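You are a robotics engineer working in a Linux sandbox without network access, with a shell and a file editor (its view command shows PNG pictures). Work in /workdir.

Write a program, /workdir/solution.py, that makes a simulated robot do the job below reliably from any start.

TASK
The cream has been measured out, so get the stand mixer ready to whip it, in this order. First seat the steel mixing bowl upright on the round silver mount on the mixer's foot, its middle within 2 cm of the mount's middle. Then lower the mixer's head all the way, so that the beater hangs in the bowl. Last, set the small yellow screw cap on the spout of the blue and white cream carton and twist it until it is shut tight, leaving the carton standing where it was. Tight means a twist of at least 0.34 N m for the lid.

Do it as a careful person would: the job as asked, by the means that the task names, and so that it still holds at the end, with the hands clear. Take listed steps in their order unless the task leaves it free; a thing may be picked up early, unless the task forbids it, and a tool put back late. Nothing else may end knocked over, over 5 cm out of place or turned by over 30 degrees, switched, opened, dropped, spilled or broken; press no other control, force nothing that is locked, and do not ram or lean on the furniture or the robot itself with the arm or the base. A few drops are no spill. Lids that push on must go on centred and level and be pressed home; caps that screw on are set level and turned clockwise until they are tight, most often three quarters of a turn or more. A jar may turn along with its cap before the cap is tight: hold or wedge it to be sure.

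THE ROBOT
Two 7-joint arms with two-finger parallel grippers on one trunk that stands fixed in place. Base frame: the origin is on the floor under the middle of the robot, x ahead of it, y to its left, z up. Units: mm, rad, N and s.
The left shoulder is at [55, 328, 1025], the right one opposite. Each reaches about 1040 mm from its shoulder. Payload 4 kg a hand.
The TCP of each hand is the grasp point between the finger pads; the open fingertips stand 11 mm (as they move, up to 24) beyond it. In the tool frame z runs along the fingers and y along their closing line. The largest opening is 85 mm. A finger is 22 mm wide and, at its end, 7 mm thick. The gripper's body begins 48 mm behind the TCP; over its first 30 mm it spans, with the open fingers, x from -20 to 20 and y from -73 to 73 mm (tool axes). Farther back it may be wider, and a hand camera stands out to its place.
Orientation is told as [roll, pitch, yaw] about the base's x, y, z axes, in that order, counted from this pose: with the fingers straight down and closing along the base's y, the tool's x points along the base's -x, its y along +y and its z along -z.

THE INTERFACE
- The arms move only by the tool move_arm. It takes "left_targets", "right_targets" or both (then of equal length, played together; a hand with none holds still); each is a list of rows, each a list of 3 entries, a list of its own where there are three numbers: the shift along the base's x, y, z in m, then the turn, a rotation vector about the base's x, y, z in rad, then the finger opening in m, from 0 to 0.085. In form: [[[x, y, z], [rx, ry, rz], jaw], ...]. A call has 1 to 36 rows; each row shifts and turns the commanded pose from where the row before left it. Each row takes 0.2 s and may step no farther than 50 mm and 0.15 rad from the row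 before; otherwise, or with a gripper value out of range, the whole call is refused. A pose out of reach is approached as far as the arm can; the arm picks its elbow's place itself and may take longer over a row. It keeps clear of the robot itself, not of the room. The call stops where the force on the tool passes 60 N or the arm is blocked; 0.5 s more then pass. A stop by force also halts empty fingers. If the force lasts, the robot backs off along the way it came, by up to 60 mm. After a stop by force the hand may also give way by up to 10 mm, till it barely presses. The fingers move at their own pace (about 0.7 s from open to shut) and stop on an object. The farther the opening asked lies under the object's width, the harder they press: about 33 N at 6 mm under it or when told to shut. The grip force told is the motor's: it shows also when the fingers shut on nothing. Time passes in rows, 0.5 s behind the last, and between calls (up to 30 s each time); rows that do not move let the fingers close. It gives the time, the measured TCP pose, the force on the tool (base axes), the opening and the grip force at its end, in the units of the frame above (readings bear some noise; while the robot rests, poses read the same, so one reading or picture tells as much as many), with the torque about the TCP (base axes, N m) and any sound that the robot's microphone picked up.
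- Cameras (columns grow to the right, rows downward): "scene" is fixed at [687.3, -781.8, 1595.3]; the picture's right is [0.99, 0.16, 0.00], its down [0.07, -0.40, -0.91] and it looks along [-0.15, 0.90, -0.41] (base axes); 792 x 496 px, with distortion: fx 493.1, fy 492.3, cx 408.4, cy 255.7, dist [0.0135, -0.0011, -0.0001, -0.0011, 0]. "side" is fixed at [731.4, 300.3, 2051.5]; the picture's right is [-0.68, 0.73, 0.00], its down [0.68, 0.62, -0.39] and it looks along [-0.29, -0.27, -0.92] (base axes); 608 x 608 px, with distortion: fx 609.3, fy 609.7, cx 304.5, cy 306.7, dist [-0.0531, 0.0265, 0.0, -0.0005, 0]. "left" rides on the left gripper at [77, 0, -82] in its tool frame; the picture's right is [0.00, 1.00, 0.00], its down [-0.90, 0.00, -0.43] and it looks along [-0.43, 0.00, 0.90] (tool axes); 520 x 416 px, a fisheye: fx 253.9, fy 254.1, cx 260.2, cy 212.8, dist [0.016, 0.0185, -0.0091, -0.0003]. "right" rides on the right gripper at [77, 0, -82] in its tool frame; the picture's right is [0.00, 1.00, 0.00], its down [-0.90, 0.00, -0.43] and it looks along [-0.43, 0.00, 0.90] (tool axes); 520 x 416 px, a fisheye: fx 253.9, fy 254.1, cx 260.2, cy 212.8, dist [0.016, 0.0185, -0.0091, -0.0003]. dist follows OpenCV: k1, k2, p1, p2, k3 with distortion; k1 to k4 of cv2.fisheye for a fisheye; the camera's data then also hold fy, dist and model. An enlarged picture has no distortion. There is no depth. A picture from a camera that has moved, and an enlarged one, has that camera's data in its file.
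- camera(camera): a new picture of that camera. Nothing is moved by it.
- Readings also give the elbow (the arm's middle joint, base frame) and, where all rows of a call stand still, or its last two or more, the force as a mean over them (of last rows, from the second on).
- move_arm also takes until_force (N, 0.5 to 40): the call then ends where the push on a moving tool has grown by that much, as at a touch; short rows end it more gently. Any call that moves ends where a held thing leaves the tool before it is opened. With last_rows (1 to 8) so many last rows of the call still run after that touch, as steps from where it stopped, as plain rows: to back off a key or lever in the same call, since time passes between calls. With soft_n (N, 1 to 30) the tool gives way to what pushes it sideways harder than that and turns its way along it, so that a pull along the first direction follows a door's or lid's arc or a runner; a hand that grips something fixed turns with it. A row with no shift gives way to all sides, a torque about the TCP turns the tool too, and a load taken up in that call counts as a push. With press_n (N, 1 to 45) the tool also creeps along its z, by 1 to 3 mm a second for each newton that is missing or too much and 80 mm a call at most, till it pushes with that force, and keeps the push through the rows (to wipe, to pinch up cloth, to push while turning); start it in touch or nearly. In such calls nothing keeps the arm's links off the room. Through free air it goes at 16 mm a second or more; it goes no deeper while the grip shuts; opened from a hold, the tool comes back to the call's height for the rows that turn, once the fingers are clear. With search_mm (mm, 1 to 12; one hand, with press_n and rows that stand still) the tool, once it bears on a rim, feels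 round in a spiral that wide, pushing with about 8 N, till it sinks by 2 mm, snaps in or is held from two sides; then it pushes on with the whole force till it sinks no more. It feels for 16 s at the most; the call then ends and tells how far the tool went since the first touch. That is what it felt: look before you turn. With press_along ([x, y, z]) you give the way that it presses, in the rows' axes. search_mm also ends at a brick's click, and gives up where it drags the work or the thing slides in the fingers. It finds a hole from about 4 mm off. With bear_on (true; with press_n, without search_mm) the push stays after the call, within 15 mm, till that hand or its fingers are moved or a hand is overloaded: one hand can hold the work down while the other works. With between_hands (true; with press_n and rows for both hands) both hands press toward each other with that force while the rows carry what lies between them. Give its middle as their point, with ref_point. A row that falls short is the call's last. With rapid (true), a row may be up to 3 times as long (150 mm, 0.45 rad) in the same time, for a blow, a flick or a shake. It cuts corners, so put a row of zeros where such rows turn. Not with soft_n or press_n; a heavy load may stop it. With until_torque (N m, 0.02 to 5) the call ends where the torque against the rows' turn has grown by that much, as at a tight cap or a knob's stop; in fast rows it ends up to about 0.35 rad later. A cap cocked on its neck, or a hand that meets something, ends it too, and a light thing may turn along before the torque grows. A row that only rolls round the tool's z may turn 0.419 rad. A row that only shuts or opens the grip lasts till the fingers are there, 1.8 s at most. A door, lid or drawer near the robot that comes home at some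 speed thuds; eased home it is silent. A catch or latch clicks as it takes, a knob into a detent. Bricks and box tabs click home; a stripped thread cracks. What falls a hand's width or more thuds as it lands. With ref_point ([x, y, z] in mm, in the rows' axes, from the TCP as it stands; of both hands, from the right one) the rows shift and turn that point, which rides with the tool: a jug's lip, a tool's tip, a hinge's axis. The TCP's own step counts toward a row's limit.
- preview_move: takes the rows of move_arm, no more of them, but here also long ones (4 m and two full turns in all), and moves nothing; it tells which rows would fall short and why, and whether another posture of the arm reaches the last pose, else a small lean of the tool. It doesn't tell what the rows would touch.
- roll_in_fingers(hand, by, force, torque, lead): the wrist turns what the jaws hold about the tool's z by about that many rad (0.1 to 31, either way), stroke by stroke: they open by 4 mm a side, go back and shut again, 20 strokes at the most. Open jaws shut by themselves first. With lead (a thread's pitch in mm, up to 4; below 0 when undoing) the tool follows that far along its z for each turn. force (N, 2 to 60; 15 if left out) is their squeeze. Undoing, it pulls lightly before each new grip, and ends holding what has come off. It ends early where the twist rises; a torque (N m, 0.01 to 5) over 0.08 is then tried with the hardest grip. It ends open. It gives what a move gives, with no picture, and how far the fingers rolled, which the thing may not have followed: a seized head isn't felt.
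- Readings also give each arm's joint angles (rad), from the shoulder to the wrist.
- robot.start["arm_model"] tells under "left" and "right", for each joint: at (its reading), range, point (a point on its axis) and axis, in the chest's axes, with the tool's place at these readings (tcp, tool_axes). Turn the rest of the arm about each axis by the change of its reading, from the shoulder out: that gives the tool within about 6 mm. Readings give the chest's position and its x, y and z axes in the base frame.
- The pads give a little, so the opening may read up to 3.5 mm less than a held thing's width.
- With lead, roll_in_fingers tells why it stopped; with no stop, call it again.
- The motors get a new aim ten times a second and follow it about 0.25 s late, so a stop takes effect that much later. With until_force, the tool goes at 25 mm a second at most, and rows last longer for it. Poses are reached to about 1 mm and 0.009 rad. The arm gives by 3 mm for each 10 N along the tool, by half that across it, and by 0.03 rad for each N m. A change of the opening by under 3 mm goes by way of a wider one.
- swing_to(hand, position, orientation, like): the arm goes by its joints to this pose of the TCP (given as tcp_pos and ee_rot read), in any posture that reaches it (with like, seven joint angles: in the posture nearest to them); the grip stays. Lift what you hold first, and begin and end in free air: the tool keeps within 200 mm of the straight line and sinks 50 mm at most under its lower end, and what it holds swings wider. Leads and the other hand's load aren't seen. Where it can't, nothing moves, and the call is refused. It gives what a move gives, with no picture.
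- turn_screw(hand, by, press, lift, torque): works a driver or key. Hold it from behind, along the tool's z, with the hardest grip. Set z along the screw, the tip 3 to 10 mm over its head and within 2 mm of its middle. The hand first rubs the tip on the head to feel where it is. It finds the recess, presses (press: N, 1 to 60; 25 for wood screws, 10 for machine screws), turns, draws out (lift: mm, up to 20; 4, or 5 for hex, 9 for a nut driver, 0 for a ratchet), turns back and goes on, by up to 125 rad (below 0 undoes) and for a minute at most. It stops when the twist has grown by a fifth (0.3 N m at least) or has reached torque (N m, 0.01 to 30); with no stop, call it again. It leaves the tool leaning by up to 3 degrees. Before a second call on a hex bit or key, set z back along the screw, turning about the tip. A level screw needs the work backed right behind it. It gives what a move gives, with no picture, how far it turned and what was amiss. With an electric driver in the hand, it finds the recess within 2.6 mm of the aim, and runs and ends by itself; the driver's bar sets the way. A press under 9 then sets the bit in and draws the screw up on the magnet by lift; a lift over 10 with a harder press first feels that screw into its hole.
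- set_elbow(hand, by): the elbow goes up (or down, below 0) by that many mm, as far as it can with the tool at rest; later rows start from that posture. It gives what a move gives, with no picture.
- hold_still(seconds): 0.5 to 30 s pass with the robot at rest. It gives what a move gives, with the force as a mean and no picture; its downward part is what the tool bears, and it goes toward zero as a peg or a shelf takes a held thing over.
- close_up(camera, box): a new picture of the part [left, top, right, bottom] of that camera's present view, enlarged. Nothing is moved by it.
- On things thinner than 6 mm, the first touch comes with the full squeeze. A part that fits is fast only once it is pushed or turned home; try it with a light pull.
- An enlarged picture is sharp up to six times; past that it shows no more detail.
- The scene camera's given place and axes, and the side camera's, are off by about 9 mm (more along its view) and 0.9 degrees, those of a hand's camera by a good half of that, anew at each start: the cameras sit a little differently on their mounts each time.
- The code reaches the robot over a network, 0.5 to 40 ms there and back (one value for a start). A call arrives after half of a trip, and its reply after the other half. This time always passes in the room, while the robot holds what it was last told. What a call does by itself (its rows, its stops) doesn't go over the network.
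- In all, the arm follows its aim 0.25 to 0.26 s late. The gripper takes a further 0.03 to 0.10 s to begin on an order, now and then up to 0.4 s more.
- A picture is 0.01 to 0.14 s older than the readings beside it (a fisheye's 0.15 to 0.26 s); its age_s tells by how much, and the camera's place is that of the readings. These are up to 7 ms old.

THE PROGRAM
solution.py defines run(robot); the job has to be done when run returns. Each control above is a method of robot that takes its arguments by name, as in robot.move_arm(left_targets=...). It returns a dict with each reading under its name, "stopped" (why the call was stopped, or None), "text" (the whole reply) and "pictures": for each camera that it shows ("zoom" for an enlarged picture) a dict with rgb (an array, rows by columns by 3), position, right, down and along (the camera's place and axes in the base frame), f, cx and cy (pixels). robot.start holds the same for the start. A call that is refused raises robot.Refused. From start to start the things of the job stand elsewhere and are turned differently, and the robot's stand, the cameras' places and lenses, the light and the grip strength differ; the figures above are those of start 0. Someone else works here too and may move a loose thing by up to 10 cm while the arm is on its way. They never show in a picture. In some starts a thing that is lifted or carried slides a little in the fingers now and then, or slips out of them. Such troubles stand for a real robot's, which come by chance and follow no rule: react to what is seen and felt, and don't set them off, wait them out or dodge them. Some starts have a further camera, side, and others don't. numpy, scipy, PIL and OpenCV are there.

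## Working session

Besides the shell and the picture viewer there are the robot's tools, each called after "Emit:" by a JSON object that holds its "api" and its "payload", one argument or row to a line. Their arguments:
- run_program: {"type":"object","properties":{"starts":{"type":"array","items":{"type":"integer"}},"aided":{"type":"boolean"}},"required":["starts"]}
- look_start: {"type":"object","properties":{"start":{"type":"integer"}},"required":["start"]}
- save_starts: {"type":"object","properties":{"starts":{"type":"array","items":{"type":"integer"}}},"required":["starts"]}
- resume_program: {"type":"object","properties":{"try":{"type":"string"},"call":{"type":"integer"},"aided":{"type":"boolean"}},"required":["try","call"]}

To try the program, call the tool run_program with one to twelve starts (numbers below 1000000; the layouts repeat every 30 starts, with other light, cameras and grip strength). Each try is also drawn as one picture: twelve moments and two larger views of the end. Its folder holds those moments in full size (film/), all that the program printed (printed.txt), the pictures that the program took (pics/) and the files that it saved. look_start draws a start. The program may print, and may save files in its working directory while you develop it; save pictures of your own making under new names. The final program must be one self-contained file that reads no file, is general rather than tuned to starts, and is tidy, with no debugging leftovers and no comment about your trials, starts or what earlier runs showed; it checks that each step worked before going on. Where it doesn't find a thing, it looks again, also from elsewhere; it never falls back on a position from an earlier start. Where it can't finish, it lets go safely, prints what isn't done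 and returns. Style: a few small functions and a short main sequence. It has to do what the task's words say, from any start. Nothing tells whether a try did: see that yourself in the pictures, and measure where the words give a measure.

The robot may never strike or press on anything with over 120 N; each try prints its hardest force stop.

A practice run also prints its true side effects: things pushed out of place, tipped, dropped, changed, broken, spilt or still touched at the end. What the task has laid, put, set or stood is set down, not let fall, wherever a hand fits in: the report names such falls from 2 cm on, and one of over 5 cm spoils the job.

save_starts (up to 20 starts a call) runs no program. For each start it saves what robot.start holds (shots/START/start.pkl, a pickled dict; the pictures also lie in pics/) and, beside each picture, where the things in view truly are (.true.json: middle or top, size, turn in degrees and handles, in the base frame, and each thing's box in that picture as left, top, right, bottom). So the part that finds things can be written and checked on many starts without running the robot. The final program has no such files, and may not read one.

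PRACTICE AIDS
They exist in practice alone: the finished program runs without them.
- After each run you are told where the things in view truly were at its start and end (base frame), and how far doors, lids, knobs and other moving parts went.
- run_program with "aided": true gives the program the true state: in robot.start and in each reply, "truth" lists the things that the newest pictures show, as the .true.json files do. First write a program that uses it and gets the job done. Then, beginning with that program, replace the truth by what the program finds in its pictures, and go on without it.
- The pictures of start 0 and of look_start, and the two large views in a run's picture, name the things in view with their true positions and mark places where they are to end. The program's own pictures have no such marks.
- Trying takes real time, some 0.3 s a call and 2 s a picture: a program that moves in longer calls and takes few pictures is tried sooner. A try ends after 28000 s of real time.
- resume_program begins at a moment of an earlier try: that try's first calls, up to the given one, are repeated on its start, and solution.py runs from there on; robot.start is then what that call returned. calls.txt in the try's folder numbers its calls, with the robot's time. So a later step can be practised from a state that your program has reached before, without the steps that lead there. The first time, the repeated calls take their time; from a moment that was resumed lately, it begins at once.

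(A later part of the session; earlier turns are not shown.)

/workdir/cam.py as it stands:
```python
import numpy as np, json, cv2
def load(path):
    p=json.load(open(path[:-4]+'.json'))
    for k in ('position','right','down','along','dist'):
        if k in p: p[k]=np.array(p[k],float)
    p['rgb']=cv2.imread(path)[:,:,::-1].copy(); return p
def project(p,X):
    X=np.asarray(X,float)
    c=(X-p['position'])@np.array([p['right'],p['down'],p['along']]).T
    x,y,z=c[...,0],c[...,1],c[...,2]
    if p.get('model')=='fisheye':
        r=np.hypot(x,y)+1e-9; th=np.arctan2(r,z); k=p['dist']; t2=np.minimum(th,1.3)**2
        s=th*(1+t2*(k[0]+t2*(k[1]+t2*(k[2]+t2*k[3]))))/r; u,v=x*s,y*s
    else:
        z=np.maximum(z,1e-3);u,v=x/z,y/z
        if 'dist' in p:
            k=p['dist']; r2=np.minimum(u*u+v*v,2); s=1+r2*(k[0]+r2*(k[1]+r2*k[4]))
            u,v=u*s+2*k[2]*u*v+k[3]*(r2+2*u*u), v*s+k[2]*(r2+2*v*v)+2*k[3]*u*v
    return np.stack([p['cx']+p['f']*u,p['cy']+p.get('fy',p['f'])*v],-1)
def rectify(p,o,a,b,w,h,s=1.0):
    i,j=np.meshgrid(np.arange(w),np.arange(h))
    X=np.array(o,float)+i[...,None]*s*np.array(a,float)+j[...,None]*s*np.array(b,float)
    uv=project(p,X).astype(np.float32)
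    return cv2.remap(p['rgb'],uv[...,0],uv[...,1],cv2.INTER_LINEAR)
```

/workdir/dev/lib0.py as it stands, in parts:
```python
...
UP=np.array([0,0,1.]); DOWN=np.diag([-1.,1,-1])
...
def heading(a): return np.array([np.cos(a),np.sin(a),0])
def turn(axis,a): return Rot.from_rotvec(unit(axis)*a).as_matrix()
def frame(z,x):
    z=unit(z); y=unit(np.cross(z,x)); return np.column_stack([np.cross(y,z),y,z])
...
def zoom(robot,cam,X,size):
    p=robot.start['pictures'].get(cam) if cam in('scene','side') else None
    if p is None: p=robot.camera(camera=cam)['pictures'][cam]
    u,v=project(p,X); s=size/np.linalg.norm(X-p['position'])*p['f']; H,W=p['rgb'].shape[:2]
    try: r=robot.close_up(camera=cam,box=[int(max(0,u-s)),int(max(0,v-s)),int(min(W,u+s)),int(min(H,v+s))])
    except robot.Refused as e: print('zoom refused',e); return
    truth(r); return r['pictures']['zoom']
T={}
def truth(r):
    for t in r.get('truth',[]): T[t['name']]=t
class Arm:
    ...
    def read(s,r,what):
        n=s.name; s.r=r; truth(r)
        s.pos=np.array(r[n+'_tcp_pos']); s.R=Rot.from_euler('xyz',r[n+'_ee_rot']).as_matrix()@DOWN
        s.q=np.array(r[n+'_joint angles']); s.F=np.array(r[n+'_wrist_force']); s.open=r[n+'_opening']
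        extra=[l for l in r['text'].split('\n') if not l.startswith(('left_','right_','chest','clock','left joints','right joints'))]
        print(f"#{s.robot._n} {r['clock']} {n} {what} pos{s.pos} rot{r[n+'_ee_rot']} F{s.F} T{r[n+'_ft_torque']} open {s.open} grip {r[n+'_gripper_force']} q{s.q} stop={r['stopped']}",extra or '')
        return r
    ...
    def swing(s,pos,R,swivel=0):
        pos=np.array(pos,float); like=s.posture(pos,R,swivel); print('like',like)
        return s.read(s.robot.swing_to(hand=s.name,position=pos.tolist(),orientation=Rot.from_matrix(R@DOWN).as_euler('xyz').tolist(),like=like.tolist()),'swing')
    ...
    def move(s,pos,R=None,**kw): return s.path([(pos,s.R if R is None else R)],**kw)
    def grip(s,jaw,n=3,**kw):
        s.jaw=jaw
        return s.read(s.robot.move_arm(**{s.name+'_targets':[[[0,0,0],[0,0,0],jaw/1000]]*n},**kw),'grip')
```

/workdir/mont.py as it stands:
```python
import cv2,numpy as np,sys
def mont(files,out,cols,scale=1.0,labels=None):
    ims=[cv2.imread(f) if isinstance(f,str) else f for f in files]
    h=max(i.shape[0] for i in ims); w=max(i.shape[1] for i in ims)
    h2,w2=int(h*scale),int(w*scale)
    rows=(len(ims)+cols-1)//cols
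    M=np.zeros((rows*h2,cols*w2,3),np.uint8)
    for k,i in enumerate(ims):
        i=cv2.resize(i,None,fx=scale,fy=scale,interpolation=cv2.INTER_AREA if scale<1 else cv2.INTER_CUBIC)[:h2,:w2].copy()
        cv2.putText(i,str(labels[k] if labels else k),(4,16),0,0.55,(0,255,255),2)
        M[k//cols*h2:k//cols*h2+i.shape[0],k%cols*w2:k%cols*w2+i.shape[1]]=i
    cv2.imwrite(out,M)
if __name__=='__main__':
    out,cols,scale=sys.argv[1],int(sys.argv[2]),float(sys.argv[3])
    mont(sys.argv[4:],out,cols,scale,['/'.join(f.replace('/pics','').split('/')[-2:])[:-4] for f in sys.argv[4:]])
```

Emit:
{"api": "run_program", "payload": {
  "starts": [2],
  "aided": true
}}

```text
start 2: the program ran to its end; ended at 120 s after 72 calls; force stops 0; side effects: none; picture: runs/005_start2/film.png
truly, at the start (base frame, mm): mixer bowl middle [515.0, -323.0, 985.0], turned 90.0 degrees; stand mixer middle [688.0, -80.0, 1022.0], turned -90.0 degrees; stand mixer head middle [784.0, -80.0, 1272.0], turned to 50.0 degrees (shut 0.0, open 50.0); double cream carton middle [801.0, 118.0, 976.0], turned -134.0 degrees; microwave door middle [606.0, -594.0, 1061.0], turned to 0.0 degrees (shut 0.0, open 100.0); stand mixer beater middle [614.0, -80.0, 1234.0], turned to 0.0 degrees (shut 0.0, open 180.0)
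truly, at the end (base frame, mm): mixer bowl middle [621.0, -62.0, 1026.0], turned 92.0 degrees; stand mixer middle [688.0, -80.0, 1022.0], turned -90.0 degrees; stand mixer head middle [784.0, -80.0, 1272.0], turned to 50.0 degrees (shut 0.0, open 50.0); double cream carton middle [801.0, 118.0, 976.0], turned -134.0 degrees; stand mixer beater middle [614.0, -80.0, 1234.0], turned to -80.9 degrees (shut 0.0, open 180.0); stand mixer speed dial middle [834.0, -153.0, 1216.0], turned to 0.0 degrees (shut 0.0, open 120.0)
truly, parts that move: stand mixer head turns from 0 (shut) to 50 (open) degrees: 50 at the start, 50 to 50 on the way, 50 at the end; microwave door turns from 0 (shut) to 100 (open) degrees: 0 at the start, 0 to 0 on the way, 0 at the end; stand mixer beater turns from 0 (shut) to 180 (open) degrees: 0 at the start, -80.9 to 2.1 on the way, -80.9 at the end; microwave turntable turns from 0 (shut) to 90 (open) degrees: 0 at the start, 0 to 0 on the way, 0 at the end; microwave time dial turns from 0 (shut) to 330 (open) degrees: -0 at the start, -0 to -0 on the way, -0 at the end; microwave stop button slides from 0 (shut) to 2 (open) mm: -0 at the start, -0 to -0 on the way, -0 at the end; stand mixer speed dial turns from 0 (shut) to 120 (open) degrees: 0 at the start, 0 to 0 on the way, 0 at the end

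#58 102.8 right grip pos[ 448.1 -433.9 1047.9] rot[-0.002, 0.602, 2.529] F[-0.5  2.6 -0.4] T[0.04, 0.04, 0.05] open 4.3 grip 31.1 q[-0.08 -0.09 -0.05  2.12  0.53  0.66 -0.94] stop=None 
   bowl [ 505.65 -356.49  985.  ] 92.0 0 [910.0, 1060.0]
#60 105.7 right move->[ 447.76 -433.75 1098.  ] pos[ 447.9 -434.5 1097.2] rot[0.007, 0.613, 2.54] F[ 0.5 -0.3 -7.3] T[-0.58, 0.37, 0.0] open 5.2 grip 31.6 q[-0.07 -0.14 -0.04  2.    0.46  0.81 -0.83] stop=None 
   bowl [ 500.29 -359.45 1026.  ] 94.0 4 [940.0, 1112.0]
   bowl [ 500.29 -359.45 1026.  ] 94.0 4 [940.0, 1112.0]
#62 106.4 right move->[ 447.9 -434.5 1117.2] pos[ 447.1 -435.4 1117.5] rot[0.007, 0.614, 2.54] F[-0.7 -0.3 -7.4] T[-0.58, 0.36, -0.04] open 5.2 grip 31.7 q[-0.06 -0.15 -0.04  1.95  0.43  0.87 -0.78] stop=None 
#63 111.7 right move->[ 567.61 -155.05 1117.2 ] pos[ 566.1 -154.8 1116.8] rot[-0.009, 0.609, 2.525] F[-0.7  0.3 -7.3] T[-0.6, 0.34, 0.02] open 5.2 grip 31.4 q[ 0.41  0.37 -0.36  1.37  0.75  1.33 -1.51] stop=None 
   bowl [ 618.29  -79.45 1046.  ] 94.0 4 [960.0, 1132.0]
#67 114.3 right move->[ 567.61 -155.05 1077.2 ] pos[ 567.6 -152.7 1094.7] rot[-0.009, 0.611, 2.524] F[-0.5 -0.7 -5.7] T[-0.46, 0.33, 0.05] open 5.0 grip 31.2 q[ 0.42  0.39 -0.35  1.42  0.76  1.28 -1.55] stop=stopped in row 10 (right hand): the force on the tool changed by as much as was asked; the commanded pose now lies on the row's line, as far along as the tool got ["stopped in row 10 (right hand): the force on the tool changed by as much as was asked; the commanded pose now lies on the row's line, as far along as the tool got"]
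#68 115.4 right grip pos[ 567.8 -153.1 1094.8] rot[-0.006, 0.611, 2.527] F[-0.3 -0.3 -6.1] T[-0.37, 0.3, 0.09] open 5.0 grip 31.2 q[ 0.41  0.39 -0.35  1.42  0.76  1.28 -1.55] stop=None 
   bowl [ 621.97  -77.47 1027.  ] 93.0 3 [945.0, 1108.0]
#70 116.7 right grip pos[ 567.8 -153.  1095. ] rot[0.002, 0.616, 2.533] F[ 0.3  0.1 -0.2] T[-0.04, -0.01, 0.01] open 24.8 grip 0.0 q[ 0.42  0.39 -0.35  1.42  0.77  1.29 -1.55] stop=None 
#71 118.5 right move->[ 553.7  -143.13 1149.57] pos[ 556.8 -153.5 1125.4] rot[0.096, 0.613, 2.564] F[  4.   -9.8 -32.7] T[-1.74, 0.36, -0.38] open 22.6 grip 0.1 q[ 0.47  0.41 -0.34  1.29  0.76  1.47 -1.48] stop=None 
#72 120.2 right move->[ 406.8 -213.5 1145.4] pos[ 404.  -203.3 1169. ] rot[-0.098, 0.604, 2.494] F[ 0.5  0.3 -0.4] T[0.0, 0.0, -0.01] open 24.8 grip 0.0 q[ 0.41 -0.08 -0.39  1.71  0.57  1.34 -1.5 ] stop=None 
   bowl [ 621.65  -80.49 1026.  ] 92.0 0 [950.0, 1101.0]
```

```bash
cd /workdir; grep -E "==|bowl|F\[.* -[67]\.[0-9]\]" runs/005_start2/printed.txt | sed -E 's/ q\[.*//; s/move->.*F\[/F[/' | head -36; python3 mont.py my/a.png 3 0.6 $(ls runs/005_start2/pics/*.png | tail -6)
```

```text
   bowl [ 515.  -341.5  985. ] 90.0 0 [910.0, 1060.0]
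== tilt 0 10
   bowl [ 516.68 -340.5   985.  ] 89.0 0 [910.0, 1060.0]
#10 28.2 right F[-1.  -0.3 -7.4] T[-0.42, 0.35, 0.08] open 6.8 grip 33.2
   bowl [ 502.68 -362.5   993.  ] 89.0 16 [880.0, 1107.0]
   bowl [ 514.68 -344.5   985.  ] 89.0 0 [910.0, 1060.0]
== tilt 0 25
   bowl [ 512.68 -346.5   985.  ] 89.0 0 [910.0, 1060.0]
   bowl [ 511.68 -347.5  1028.  ] 89.0 3 [944.0, 1112.0]
   bowl [ 513.  -349.5  985. ] 90.0 1 [909.0, 1062.0]
== tilt 20 20
   bowl [ 511.68 -349.5   985.  ] 89.0 0 [909.0, 1061.0]
   bowl [ 508.  -354.5 1022. ] 90.0 4 [937.0, 1106.0]
   bowl [ 511.  -351.5  985. ] 90.0 1 [908.0, 1062.0]
== tilt 50 15
   bowl [ 507.65 -350.49  986.  ] 92.0 2 [907.0, 1065.0]
#40 75.4 right F[-0.5 -0.4 -7.4] T[-0.6, 0.35, 0.0] open 7.5 grip 32.7
   bowl [ 502.61 -357.43 1022.  ] 95.0 7 [932.0, 1112.0]
   bowl [ 507.65 -354.49  985.  ] 92.0 0 [910.0, 1060.0]
== tilt 35 25
   bowl [ 502.29 -354.45  985.  ] 94.0 0 [910.0, 1060.0]
#50 91.1 right F[ 0.1 -0.5 -7.8] T[-0.62, 0.3, 0.0] open 7.0 grip 32.7
   bowl [ 493.57 -356.32 1024.  ] 98.0 6 [933.0, 1115.0]
   bowl [ 503.97 -353.47  985.  ] 93.0 0 [910.0, 1060.0]
== tilt 35 12
   bowl [ 505.65 -356.49  985.  ] 92.0 0 [910.0, 1060.0]
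#60 105.7 right F[ 0.5 -0.3 -7.3] T[-0.58, 0.37, 0.0] open 5.2 grip 31.6
   bowl [ 500.29 -359.45 1026.  ] 94.0 4 [940.0, 1112.0]
   bowl [ 500.29 -359.45 1026.  ] 94.0 4 [940.0, 1112.0]
#62 106.4 right F[-0.7 -0.3 -7.4] T[-0.58, 0.36, -0.04] open 5.2 grip 31.7
#63 111.7 right F[-0.7  0.3 -7.3] T[-0.6, 0.34, 0.02] open 5.2 grip 31.4
   bowl [ 618.29  -79.45 1046.  ] 94.0 4 [960.0, 1132.0]
#68 115.4 right grip pos[ 567.8 -153.1 1094.8] rot[-0.006, 0.611, 2.527] F[-0.3 -0.3 -6.1] T[-0.37, 0.3, 0.09] open 5.0 grip 31.2
   bowl [ 621.97  -77.47 1027.  ] 93.0 3 [945.0, 1108.0]
   bowl [ 621.65  -80.49 1026.  ] 92.0 0 [950.0, 1101.0]
```

View /workdir/my/a.png

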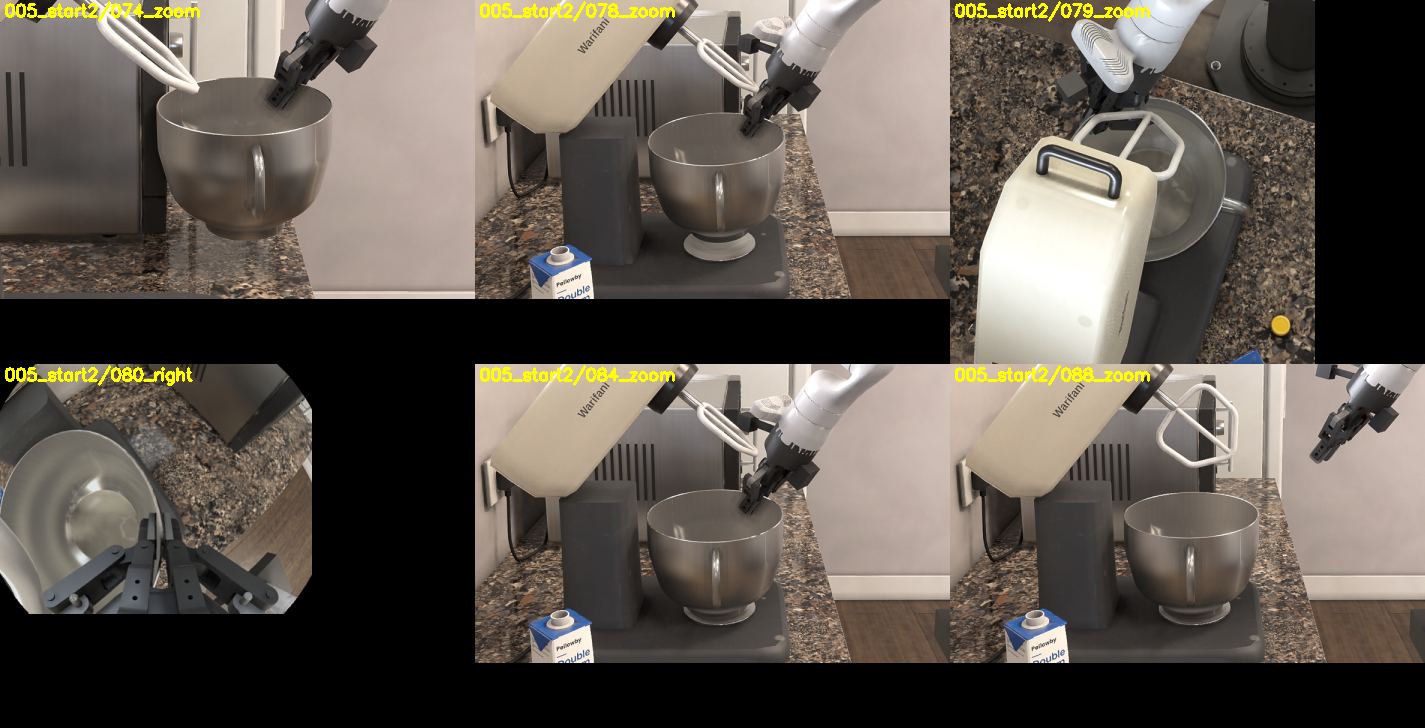

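```bash
cd /workdir; sed -i "s/stop={r\['stopped'\]}\",extra or '')/\",[e[:150] for e in extra] or '')/" dev/lib0.py; cat > dev/e3.py <<'E'
def C(robot):
    truth(robot.camera(camera='left'))
    for n in ('lid','double cream carton'):
        t=T[n]; print('   ',{k:v for k,v in t.items() if k not in('box','size')})
def run(robot):
    L,R=Arm(robot,'left'),Arm(robot,'right')
    cap=np.array(T['lid']['centre']); ct=T['double cream carton']; car=np.array(ct['centre'])
    for a in (L,R):
        a.move(a.pos+[-80,0,30])
        a.swing([330,330*a.side,1200],frame([.3,0,-1],[1,0,0]))
    V=frame(-UP,[1,0,0])
    L.move([380,200,1150],V,jaw=27)
    R.move([380,-250,1200],frame([0,1,0],UP),still=2)
    zoom(robot,'right',L.pos+UP*110,150)
    L.move([380,200,1150],turn(UP,-np.pi/2)@V,still=2)
    zoom(robot,'right',L.pos+UP*110,150)
    R.move([330,-330,1200],frame([.3,0,-1],[1,0,0]))
    L.move(cap+UP*200,V,jaw=45)
    L.move(cap+UP*60,V,still=2)
    zoom(robot,'left',cap,50)
    L.move(cap+UP*10,V,step=3,until_force=4)
    L.move(L.pos+UP*4,V,still=1)
    L.grip(0)
    zoom(robot,'left',cap,50); C(robot)
    L.move(L.pos+UP*160,V,still=2); C(robot)
    off=L.pos-T['lid']['centre']
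    top=np.array([car[0],car[1],1043+5.5])
    L.move(top+off+UP*15,V,still=2)
    zoom(robot,'left',top,50);zoom(robot,'scene',top,60); C(robot)
    L.move(top+off-UP*15,V,step=2,until_force=3)
    zoom(robot,'left',top,50);zoom(robot,'scene',top,60); C(robot)
    L.grip(0,5,press_n=5); C(robot)
    for k in range(3):
        for i in range(5):
            L.read(robot.move_arm(left_targets=[[[0,0,0],[0,0,-.1],0]]*4+[[[0,0,0],[0,0,0],0]]*3,press_n=5),'twist'); C(robot)
        zoom(robot,'scene',top,60)
        L.grip(40); L.move(L.pos,V); L.grip(0); C(robot)
E
cat dev/lib0.py dev/e3.py > solution.py
```

```text
(no output)
```

Emit:
{"api": "run_program", "payload": {
  "starts": [0],
  "aided": true
}}

```text
start 0: the program ran to its end; ended at 102 s after 81 calls; force stops 0; side effects: cream carton/cap is still touched; picture: runs/006_start0/film.png
truly, at the start (base frame, mm): mixer bowl middle [515.0, -223.0, 985.0], turned 90.0 degrees; stand mixer middle [688.0, 20.0, 1022.0], turned -90.0 degrees; stand mixer head middle [784.0, 20.0, 1272.0], turned to 50.0 degrees (shut 0.0, open 50.0); double cream carton middle [599.0, 285.0, 976.0], turned 67.0 degrees; microwave door middle [606.0, -494.0, 1061.0], turned to 0.0 degrees (shut 0.0, open 100.0); stand mixer beater middle [614.0, 20.0, 1234.0], turned to 0.0 degrees (shut 0.0, open 180.0); lid middle [720.0, 240.0, 915.0], turned 90.0 degrees
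truly, at the end (base frame, mm): mixer bowl middle [515.0, -223.0, 985.0], turned 90.0 degrees; stand mixer middle [688.0, 20.0, 1022.0], turned -90.0 degrees; stand mixer head middle [784.0, 20.0, 1272.0], turned to 50.0 degrees (shut 0.0, open 50.0); double cream carton middle [597.0, 286.0, 977.0], turned -73.0 degrees; lid middle [597.0, 286.0, 1042.0], turned 106.0 degrees; stand mixer beater middle [614.0, 20.0, 1234.0], turned to 0.0 degrees (shut 0.0, open 180.0); microwave door middle [606.0, -494.0, 1061.0], turned to 0.0 degrees (shut 0.0, open 100.0); stand mixer cord middle [965.0, 164.0, 941.0]; stand mixer plug middle [1033.0, 210.0, 1080.0], turned -90.0 degrees; stand mixer speed dial middle [834.0, -53.0, 1216.0], turned to 0.0 degrees (shut 0.0, open 120.0)
truly, parts that move: stand mixer head turns from 0 (shut) to 50 (open) degrees: 50 at the start, 50 to 50 on the way, 50 at the end; microwave door turns from 0 (shut) to 100 (open) degrees: 0 at the start, 0 to 0 on the way, 0 at the end; stand mixer beater turns from 0 (shut) to 180 (open) degrees: 0 at the start, 0 to 0 on the way, 0 at the end; stand mixer speed dial turns from 0 (shut) to 120 (open) degrees: 0 at the start, 0 to 0 on the way, 0 at the end; tap lever turns from 0 (shut) to 40 (open) degrees: -0 at the start, -0 to -0 on the way, -0 at the end
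tre': [595.0, 287.0, 977.0], 'yaw': 18.0, 'tilt': 0, 'foot_top_z': [910.0, 1043.0]}
#70 88.3 left twist pos[ 596.   286.5 1054.8] rot[0.003, 0.003, 2.342] F[1.6 0.9 5.6] T[0.16, -0.18, -0.02] open 27.3 grip 33.1 q[-0.01  0.57 -0.16  1.06  0.08  1.52  0.66]  
    {'name': 'lid', 'centre': [595.0, 287.0, 1042.0], 'yaw': 175.0, 'tilt': 0, 'foot_top_z': [1036.0, 1047.0]}
    {'name': 'double cream carton', 'centre': [595.0, 287.0, 976.0], 'yaw': -5.0, 'tilt': 0, 'foot_top_z': [910.0, 1043.0]}
#72 90.3 left twist pos[ 597.   285.5 1054.9] rot[0.004, 0.002, 1.946] F[2.2 0.4 3.4] T[0.04, -0.17, 0.03] open 27.3 grip 32.8 q[-0.05  0.58 -0.25  1.05  0.13  1.53  1.03]  
    {'name': 'lid', 'centre': [596.0, 287.0, 1042.0], 'yaw': 152.0, 'tilt': 0, 'foot_top_z': [1036.0, 1047.0]}
    {'name': 'double cream carton', 'centre': [596.0, 287.0, 976.0], 'yaw': -27.0, 'tilt': 0, 'foot_top_z': [910.0, 1043.0]}
#74 92.2 left twist pos[ 596.7  285.6 1054.9] rot[0.004, 0.002, 1.544] F[1.4 0.5 4.5] T[0.05, -0.16, 0.02] open 27.3 grip 32.4 q[-0.09  0.59 -0.34  1.04  0.18  1.54  1.4 ]  
    {'name': 'lid', 'centre': [597.0, 287.0, 1042.0], 'yaw': 129.0, 'tilt': 0, 'foot_top_z': [1036.0, 1047.0]}
    {'name': 'double cream carton', 'centre': [597.0, 287.0, 976.0], 'yaw': -50.0, 'tilt': 0, 'foot_top_z': [910.0, 1043.0]}
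#76 94.1 left twist pos[ 596.6  285.  1055. ] rot[0.007, 0.0, 1.141] F[ 1.4 -0.4  4.6] T[-0.1, -0.29, 0.02] open 27.3 grip 32.7 q[-0.12  0.61 -0.43  1.04  0.24  1.55  1.76]  
    {'name': 'lid', 'centre': [597.0, 286.0, 1042.0], 'yaw': 106.0, 'tilt': 0, 'foot_top_z': [1036.0, 1047.0]}
    {'name': 'double cream carton', 'centre': [597.0, 286.0, 977.0], 'yaw': -73.0, 'tilt': 0, 'foot_top_z': [910.0, 1043.0]}
#79 96.3 left grip pos[ 596.6  285.  1054.9] rot[0.005, 0.0, 1.14] F[0.4 0.4 0.1] T[0.01, -0.01, 0.01] open 40.3 grip 0.0 q[-0.12  0.6  -0.43  1.04  0.24  1.54  1.76]  
#80 100.2 left move->[ 596.6  285.  1054.9] pos[ 596.6  284.6 1052.9] rot[0.005, 0.002, -3.135] F[0.  0.6 0.1] T[0.03, 0.01, 0.0] open 40.3 grip 0.3 q[ 0.09  0.56  0.01  1.07 -0.01  1.51 -0.08]  
#81 101.5 left grip pos[ 597.1  285.9 1055.1] rot[0.003, 0.005, -3.135] F[0.3 0.7 4.4] T[0.03, 0.02, 0.02] open 26.6 grip 32.9 q[ 0.09  0.56  0.01  1.07 -0.01  1.51 -0.08]  
    {'name': 'lid', 'centre': [597.0, 286.0, 1042.0], 'yaw': 106.0, 'tilt': 0, 'foot_top_z': [1036.0, 1047.0]}
    {'name': 'double cream carton', 'centre': [597.0, 286.0, 977.0], 'yaw': -73.0, 'tilt': 0, 'foot_top_z': [910.0, 1043.0]}
```

```bash
cd /workdir; cat > show.sh <<'E'
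#!/bin/bash
# compact view of an experiment's log
sed -E "s/ q\[[^]]*\]//; s/move->\[[^]]*\]/mv/; s/\{'name': 'lid', 'centre': /lid/; s/\{'name': 'double cream carton', 'centre': /car/; s/, 'foot_top_z.*//; s/\.0([],])/\1/g; s/'//g; s/the force on the tool changed.*/touch/" $1 | awk '/^#|^=/{printf "\n%s",$0;next}{printf "%s",$0}' | tr -s ' '
E
chmod +x show.sh; ./show.sh runs/006_start0/printed.txt | sed -n 11,42p; python3 mont.py my/a.png 4 0.7 $(ls runs/006_start0/pics/*zoom.png | sed -n '3p;4p;5p;8p')
cat > m2.py <<'E'
from cam import *
import glob
f=sorted(glob.glob('runs/006_start0/pics/*zoom.png'))
out=[]
for k in (0,1):
    a=rectify(load(f[k]),[230,200,1400],[1,0,0],[0,0,-1],600,600,.5)[:,:,::-1].copy()
    a=cv2.convertScaleAbs(a,alpha=1.4)
    for x in range(-100,101,50):
        u=(x+150)*2; cv2.line(a,(u,0),(u,840),(0,255,0),1); cv2.putText(a,str(x),(u+2,12),0,0.4,(0,0,255),1)
    for z in range(0,251,50):
        v=(250-z)*2; cv2.line(a,(0,v),(780,v),(0,255,0),1); cv2.putText(a,str(z),(2,v-2),0,0.4,(0,0,255),1)
    out.append(a)
cv2.imwrite('my/b.png',np.hstack(out))
E
python3 m2.py
```

```text
#13 31.9 right mv pos[ 330.7 -329.4 1201.8] rot[-0.002, 0.298, -3.142] F[ 0.8 -0.7 1.4] T[-0.04, 0.04, 0] open 85.1 grip 0.2 
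#14 35.0 left mv pos[ 659.9 231.8 1121.7] rot[0.002, 0, 2.86] F[ 0. -0.2 0. ] T[0.01, 0, 0] open 45.1 grip 0.0 [left hand out of reach, approached as far as the arm can: row 12 (row 12: joint 6 at its end (1 is at the shoulder); short by 13.0 mm and 0.052 rad)]
#15 37.1 left mv pos[719.2 240.5 971.1] rot[-0.002, 0.002, 3.141] F[-0.3 0.4 -1.6] T[-0.04, -0.01, -0.04] open 45.1 grip 0.2 
#18 41.0 left mv pos[718.5 240. 931.7] rot[0, -0.005, -3.141] F[-0.6 -0.2 1.6] T[0, 0.01, 0.01] open 45.1 grip 0.0 ["stopped in row 16 (left hand): touch
#19 42.0 left mv pos[718.3 239.5 935.5] rot[-0.002, 0.002, 3.142] F[ 0.7 0.9 -0.3] T[-0.02, 0.01, -0.03] open 45.1 grip 0.1 
#20 43.5 left grip pos[718.2 239.7 935.3] rot[0.005, 0.004, 3.142] F[ 0.4 -0.6 0.9] T[0, -0.03, -0.01] open 27.0 grip 33.1 lid[720, 240, 916], yaw: 90, tilt: 0 car[599, 285, 976], yaw: 67, tilt: 0
#24 44.9 left mv pos[ 718.8 239.9 1028.6] rot[0, 0, -3.141] F[ 0.6 -0.3 -0.6] T[-0.02, 0, 0] open 27.0 grip 32.4 [left hand out of reach, approached as far as the arm can: row 4 (row 4: joint 4 at its end (1 is at the shoulder); short by 14.0 mm and 0.0 rad)] lid[721, 240, 1009], yaw: 90, tilt: 0 car[599, 285, 976], yaw: 67, tilt: 0
#26 47.3 left mv pos[ 596.8 286.1 1082.5] rot[0, -0.001, 3.142] F[-0.1 0.2 0.5] T[0.02, 0.03, 0.03] open 27.0 grip 32.7 lid[599, 286, 1063], yaw: 90, tilt: 0 car[599, 285, 976], yaw: 67, tilt: 0
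#31 49.8 left mv pos[ 596. 284.6 1068. ] rot[0, 0, 3.142] F[-0.6 -0.4 0.6] T[-0.01, 0.01, 0.01] open 27.0 grip 32.8 ["stopped in row 10 (left hand): touch lid[598, 285, 1049], yaw: 90, tilt: 0 car[599, 285, 976], yaw: 67, tilt: 0
#36 51.3 left grip pos[ 596.1 284.5 1067.9] rot[0, 0.005, -3.142] F[-0.5 -0.1 4.9] T[-0.04, -0.08, -0.01] open 27.0 grip 33.1 lid[598, 285, 1048], yaw: 90, tilt: 0 car[599, 285, 976], yaw: 67, tilt: 0
#38 53.2 left twist pos[ 596.9 284.5 1063.7] rot[0, 0.005, 2.731] F[ 1. -0.4 4.8] T[-0.17, 0.08, 0.04] open 27.0 grip 32.7 lid[598, 284, 1044], yaw: 67, tilt: 0 car[599, 284, 977], yaw: 56, tilt: 0
#40 55.2 left twist pos[ 597.1 285. 1063.5] rot[0.002, 0.003, 2.34] F[ 1.7 -0.3 4.4] T[-0.11, -0.02, 0.03] open 27.0 grip 32.7 lid[598, 284, 1044], yaw: 44, tilt: 0 car[599, 284, 977], yaw: 56, tilt: 0
#42 57.1 left twist pos[ 596.7 284.8 1063.4] rot[-0.002, 0.005, 1.941] F[1.5 0.8 5.3] T[-0.04, -0.06, 0.01] open 27.0 grip 33.1 lid[597, 283, 1044], yaw: 21, tilt: 0 car[598, 283, 977], yaw: 54, tilt: 1
#44 59.0 left twist pos[ 596.8 284.6 1063.2] rot[-0.005, 0.004, 1.539] F[1.4 0. 5.2] T[-0.02, -0.03, 0.01] open 27.0 grip 32.6 lid[597, 283, 1043], yaw: -2, tilt: 1 car[598, 283, 977], yaw: 53, tilt: 1
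#46 60.9 left twist pos[ 596.8 284. 1062.8] rot[-0.007, 0.002, 1.135] F[ 0.6 -1.6 4.1] T[-0.16, -0.12, 0.01] open 27.0 grip 33.3 lid[596, 282, 1043], yaw: -25, tilt: 1 car[597, 282, 977], yaw: 49, tilt: 1
#49 62.7 left grip pos[ 596.5 284.3 1062.9] rot[-0.01, 0.004, 1.134] F[ 0.8 -0.1 -1.1] T[0.01, 0.02, -0.03] open 39.9 grip 0.1 
#50 66.6 left mv pos[ 595.8 284.6 1060.2] rot[0.011, -0.005, -3.134] F[-0.4 -0.6 0.3] T[0.02, -0.04, 0] open 39.9 grip 0.0 
#51 67.9 left grip pos[ 596.4 284.8 1059.6] rot[0.012, -0.003, -3.134] F[ 0.7 -0.5 0. ] T[-0.01, -0.01, -0.01] open 26.5 grip 32.8 lid[597, 285, 1044], yaw: -25, tilt: 1 car[597, 283, 977], yaw: 49, tilt: 1
#53 69.8 left twist pos[ 595.8 284.2 1059. ] rot[0.005, 0, 2.751] F[-0.5 -1.5 3.6] T[0.03, 0.02, 0.02] open 26.5 grip 32.5 lid[597, 284, 1043], yaw: -48, tilt: 1 car[597, 283, 977], yaw: 46, tilt: 1
#55 71.7 left twist pos[ 596.5 284.6 1058.7] rot[0.007, -0.004, 2.348] F[-0.5 -0.8 5.7] T[-0.01, -0.08, -0.01] open 26.5 grip 33.1 lid[597, 284, 1043], yaw: -71, tilt: 1 car[596, 283, 977], yaw: 44, tilt: 1
#57 73.7 left twist pos[ 596.8 285. 1058.4] rot[0.003, -0.002, 1.95] F[-0.1 0.1 5.1] T[-0.01, -0.09, 0.04] open 26.5 grip 32.7 lid[597, 284, 1043], yaw: -94, tilt: 1 car[596, 283, 977], yaw: 42, tilt: 1
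#59 75.6 left twist pos[ 596.7 284.6 1058.3] rot[0, -0.004, 1.547] F[0.9 0.3 4.4] T[0.01, -0.1, 0] open 26.5 grip 32.6 lid[597, 283, 1042], yaw: -117, tilt: 1 car[596, 284, 977], yaw: 41, tilt: 0
#61 77.5 left twist pos[ 596.7 284.6 1057.9] rot[-0.002, -0.005, 1.148] F[0.8 0.3 5.7] T[-0.14, -0.14, 0] open 26.5 grip 33.0 lid[596, 284, 1042], yaw: -140, tilt: 0 car[596, 284, 977], yaw: 41, tilt: 0
#64 79.3 left grip pos[ 596.7 284.7 1058. ] rot[-0.004, -0.004, 1.148] F[0.2 0.7 0.2] T[-0.02, 0.02, 0.03] open 39.9 grip 0.0 
#65 83.2 left mv pos[ 596.2 285.4 1053.8] rot[0.014, 0.004, 3.142] F[0.5 0.1 0.5] T[-0.01, -0.02, -0.04] open 39.9 grip 0.2 
#66 84.5 left grip pos[ 596. 285. 1055.1] rot[0.012, 0.003, 3.142] F[ 0.6 -0.6 1.9] T[0.07, -0.03, 0.02] open 27.3 grip 33.1 lid[595, 285, 1042], yaw: -140, tilt: 1 car[595, 284, 977], yaw: 41, tilt: 1
#68 86.4 left twist pos[ 596. 287. 1054.9] rot[0.006, 0.005, 2.746] F[-1.4 2.1 5.4] T[0.28, -0.03, 0.04] open 27.3 grip 32.4 lid[595, 287, 1042], yaw: -162, tilt: 0 car[595, 287, 977], yaw: 18, tilt: 0
#70 88.3 left twist pos[ 596. 286.5 1054.8] rot[0.003, 0.003, 2.342] F[1.6 0.9 5.6] T[0.16, -0.18, -0.02] open 27.3 grip 33.1 lid[595, 287, 1042], yaw: 175, tilt: 0 car[595, 287, 976], yaw: -5, tilt: 0
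#72 90.3 left twist pos[ 597. 285.5 1054.9] rot[0.004, 0.002, 1.946] F[2.2 0.4 3.4] T[0.04, -0.17, 0.03] open 27.3 grip 32.8 lid[596, 287, 1042], yaw: 152, tilt: 0 car[596, 287, 976], yaw: -27, tilt: 0
#74 92.2 left twist pos[ 596.7 285.6 1054.9] rot[0.004, 0.002, 1.544] F[1.4 0.5 4.5] T[0.05, -0.16, 0.02] open 27.3 grip 32.4 lid[597, 287, 1042], yaw: 129, tilt: 0 car[597, 287, 976], yaw: -50, tilt: 0
#76 94.1 left twist pos[ 596.6 285. 1055. ] rot[0.007, 0, 1.141] F[ 1.4 -0.4 4.6] T[-0.1, -0.29, 0.02] open 27.3 grip 32.7 lid[597, 286, 1042], yaw: 106, tilt: 0 car[597, 286, 977], yaw: -73, tilt: 0
#79 96.3 left grip pos[ 596.6 285. 1054.9] rot[0.005, 0, 1.14] F[0.4 0.4 0.1] T[0.01, -0.01, 0.01] open 40.3 grip 0.0 
```

View /workdir/my/a.png

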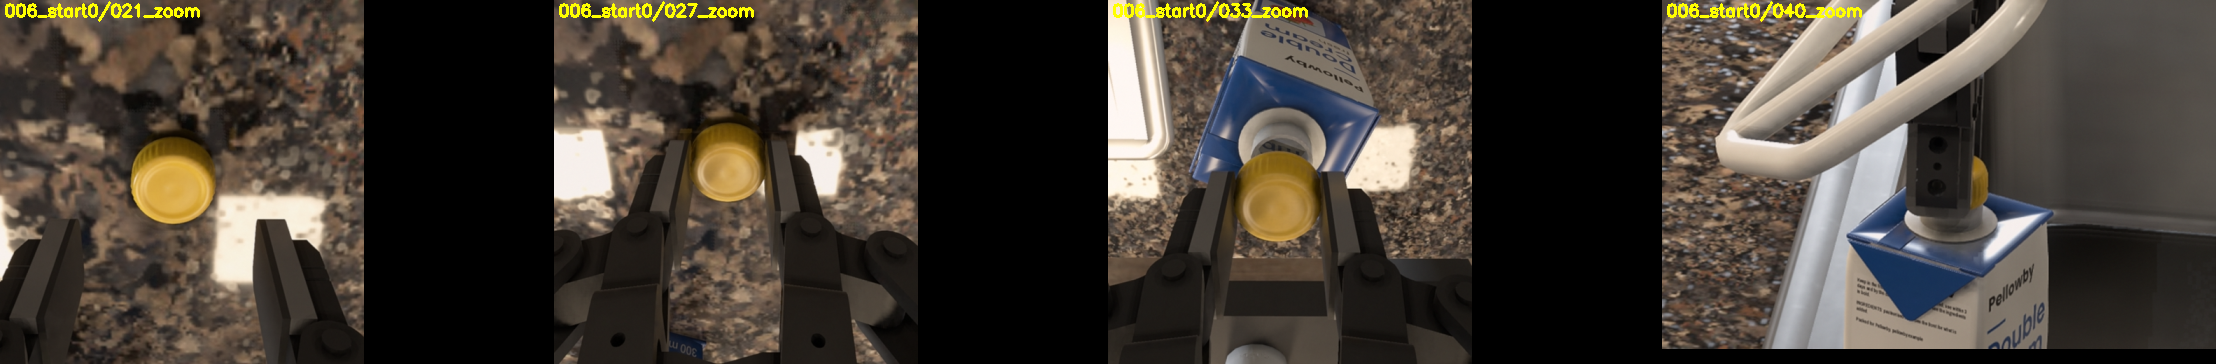

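View /workdir/my/b.png

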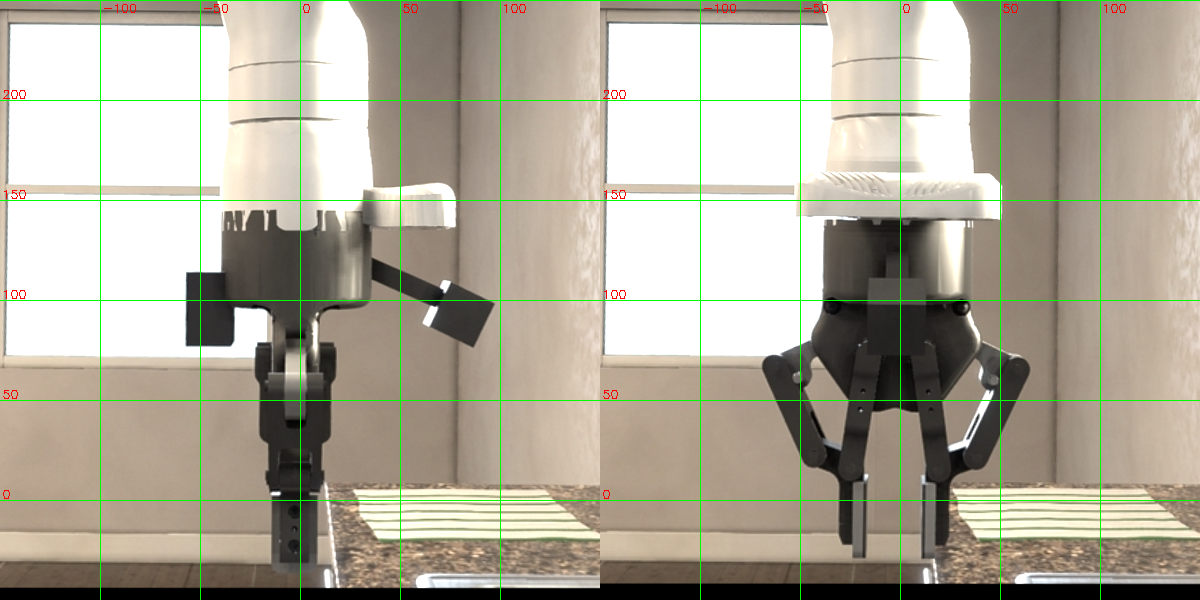

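```bash
cd /workdir; tail -3 runs/006_start0/calls.txt; cat > dev/e4.py <<'E'
def C(robot):
    truth(robot.camera(camera='left'))
    for n in ('lid','double cream carton'):
        t=T[n]; print('   ',{k:v for k,v in t.items() if k not in('box','size')})
def run(robot):
    r=robot.hold_still(seconds=.5); robot.start.update(r)
    L,R=Arm(robot,'left'),Arm(robot,'right'); C(robot)
    L.grip(40)
    for mis in (10,20,30,45,0):
        C(robot)
        ct=T['double cream carton']; car=np.array(ct['centre']); car[2]=965
        h=np.radians((ct['yaw']+mis+20)%90-20); print('== mis',mis,np.degrees(h))
        H=frame(heading(h)-.15*UP,UP)
        if mis==10: R.swing(car-H[:,2]*130+UP*100,H)
        R.move(car-H[:,2]*80,H,jaw=85)
        R.move(car,H,step=10,still=1); C(robot)
        R.grip(0); C(robot)
        if mis==0: break
        R.grip(85); R.move(car-H[:,2]*80,H)
    L.move(np.array(T['lid']['centre'])+UP*17,frame(-UP,[1,0,0]),still=1)
    L.grip(0); C(robot)
    for i in range(22):
        r=L.read(robot.move_arm(left_targets=[[[0,0,0],[0,0,-.05],0]]*2+[[[0,0,0],[0,0,0],0]]*4),'twist'); C(robot); print('  R',r['right_wrist_force'],r['right_ft_torque'])
    L.grip(40);C(robot)
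    R.grip(85);C(robot)
E
cat dev/lib0.py dev/e4.py > solution.py
```

```text
79 100.2 s move_arm
80 101.5 s move_arm
81 101.5 s camera
```

Emit:
{"api": "resume_program", "payload": {
  "try": "006_start0",
  "call": 80,
  "aided": true
}}

```text
start 0: the program ran to its end; ended at 195 s after 93 calls; force stops 0; side effects: none; picture: runs/007_start0/film.png
truly, at the start (base frame, mm): mixer bowl middle [515.0, -223.0, 985.0], turned 90.0 degrees; stand mixer middle [688.0, 20.0, 1022.0], turned -90.0 degrees; stand mixer head middle [784.0, 20.0, 1272.0], turned to 50.0 degrees (shut 0.0, open 50.0); double cream carton middle [599.0, 285.0, 976.0], turned 67.0 degrees; microwave door middle [606.0, -494.0, 1061.0], turned to 0.0 degrees (shut 0.0, open 100.0); stand mixer beater middle [614.0, 20.0, 1234.0], turned to 0.0 degrees (shut 0.0, open 180.0); lid middle [720.0, 240.0, 915.0], turned 90.0 degrees
truly, at the end (base frame, mm): mixer bowl middle [515.0, -223.0, 985.0], turned 90.0 degrees; stand mixer middle [688.0, 18.0, 1022.0], turned -89.0 degrees; stand mixer head middle [783.0, 19.0, 1271.0], turned to 49.6 degrees (shut 0.0, open 50.0); double cream carton middle [618.0, 293.0, 976.0], turned -93.0 degrees; lid middle [618.0, 293.0, 1041.0], turned 13.0 degrees; stand mixer beater middle [613.0, 16.0, 1233.0], turned to 0.1 degrees (shut 0.0, open 180.0); stand mixer cord middle [964.0, 164.0, 941.0]; stand mixer plug middle [1033.0, 210.0, 1080.0], turned -90.0 degrees; stand mixer speed dial middle [834.0, -53.0, 1216.0], turned to 0.0 degrees (shut 0.0, open 120.0)
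truly, parts that move: stand mixer head turns from 0 (shut) to 50 (open) degrees: 50 at the start, 49.6 to 50 on the way, 49.6 at the end; microwave door turns from 0 (shut) to 100 (open) degrees: 0 at the start, 0 to 0 on the way, 0 at the end; stand mixer beater turns from 0 (shut) to 180 (open) degrees: 0 at the start, 0 to 0.1 on the way, 0.1 at the end; stand mixer speed dial turns from 0 (shut) to 120 (open) degrees: 0 at the start, 0 to 0 on the way, 0 at the end; tap lever turns from 0 (shut) to 40 (open) degrees: -0 at the start, -0 to -0 on the way, -0 at the end
 0.65 -0.38  0.94  0.23  1.59  1.68]  
    {'name': 'lid', 'centre': [618.0, 293.0, 1041.0], 'yaw': 11.0, 'tilt': 0, 'foot_top_z': [1036.0, 1047.0]}
    {'name': 'double cream carton', 'centre': [618.0, 293.0, 977.0], 'yaw': -94.0, 'tilt': 0, 'foot_top_z': [910.0, 1043.0]}
  R [0.4, 0.1, 2.4] [-0.07, 0.03, -0.56]
#85 187.6 left twist pos[ 618.1  292.3 1055.9] rot[0.005, -0.004, 1.152] F[ 1.2  2.9 -0.6] T[0.09, -0.04, 0.49] open 26.8 grip 32.9 q[-0.11  0.66 -0.4   0.94  0.25  1.59  1.78]  
    {'name': 'lid', 'centre': [618.0, 292.0, 1041.0], 'yaw': 12.0, 'tilt': 0, 'foot_top_z': [1036.0, 1047.0]}
    {'name': 'double cream carton', 'centre': [618.0, 292.0, 977.0], 'yaw': -94.0, 'tilt': 0, 'foot_top_z': [910.0, 1043.0]}
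  R [-0.5, -3.3, 0.9] [0.12, 0.02, -0.48]
#87 189.3 left twist pos[ 617.6  291.9 1055.9] rot[0.004, -0.005, 1.056] F[ 0.6 -0.4  1.2] T[-0.04, -0.06, 0.53] open 26.8 grip 32.9 q[-0.12  0.66 -0.42  0.94  0.26  1.59  1.86]  
    {'name': 'lid', 'centre': [618.0, 293.0, 1041.0], 'yaw': 11.0, 'tilt': 0, 'foot_top_z': [1036.0, 1047.0]}
    {'name': 'double cream carton', 'centre': [618.0, 293.0, 977.0], 'yaw': -94.0, 'tilt': 0, 'foot_top_z': [910.0, 1043.0]}
  R [0.4, -0.6, 1.9] [0.07, 0.04, -0.57]
#89 191.1 left twist pos[ 617.4  291.9 1056. ] rot[0.002, 0.0, 0.957] F[-0.7 -1.1  0. ] T[-0.08, 0.03, 0.65] open 26.8 grip 32.8 q[-0.13  0.66 -0.45  0.94  0.27  1.59  1.96]  
    {'name': 'lid', 'centre': [618.0, 293.0, 1041.0], 'yaw': 11.0, 'tilt': 0, 'foot_top_z': [1036.0, 1047.0]}
    {'name': 'double cream carton', 'centre': [618.0, 293.0, 977.0], 'yaw': -94.0, 'tilt': 0, 'foot_top_z': [910.0, 1043.0]}
  R [0.6, 0.8, 2.9] [-0.07, 0.06, -0.64]
#91 193.2 left grip pos[ 617.6  291.9 1056.7] rot[0.002, 0.0, 0.939] F[ 0.5 -0.3 -0.4] T[-0.02, -0.04, 0.01] open 40.2 grip 0.1 q[-0.13  0.66 -0.45  0.94  0.27  1.59  1.97]  
    {'name': 'lid', 'centre': [618.0, 293.0, 1041.0], 'yaw': 13.0, 'tilt': 0, 'foot_top_z': [1036.0, 1047.0]}
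    {'name': 'double cream carton', 'centre': [618.0, 293.0, 977.0], 'yaw': -93.0, 'tilt': 0, 'foot_top_z': [910.0, 1043.0]}
#93 194.7 right grip pos[618.6 293.4 965.5] rot[-0.003, 1.428, 3.088] F[-0.3 -0.3 -0.3] T[-0.03, -0.02, 0.03] open 85.3 grip 0.1 q[ 1.2   1.28  0.04  0.73 -1.59 -1.2   1.15]  
    {'name': 'lid', 'centre': [618.0, 293.0, 1041.0], 'yaw': 13.0, 'tilt': 0, 'foot_top_z': [1035.0, 1046.0]}
    {'name': 'double cream carton', 'centre': [618.0, 293.0, 976.0], 'yaw': -93.0, 'tilt': 0, 'foot_top_z': [910.0, 1043.0]}
```

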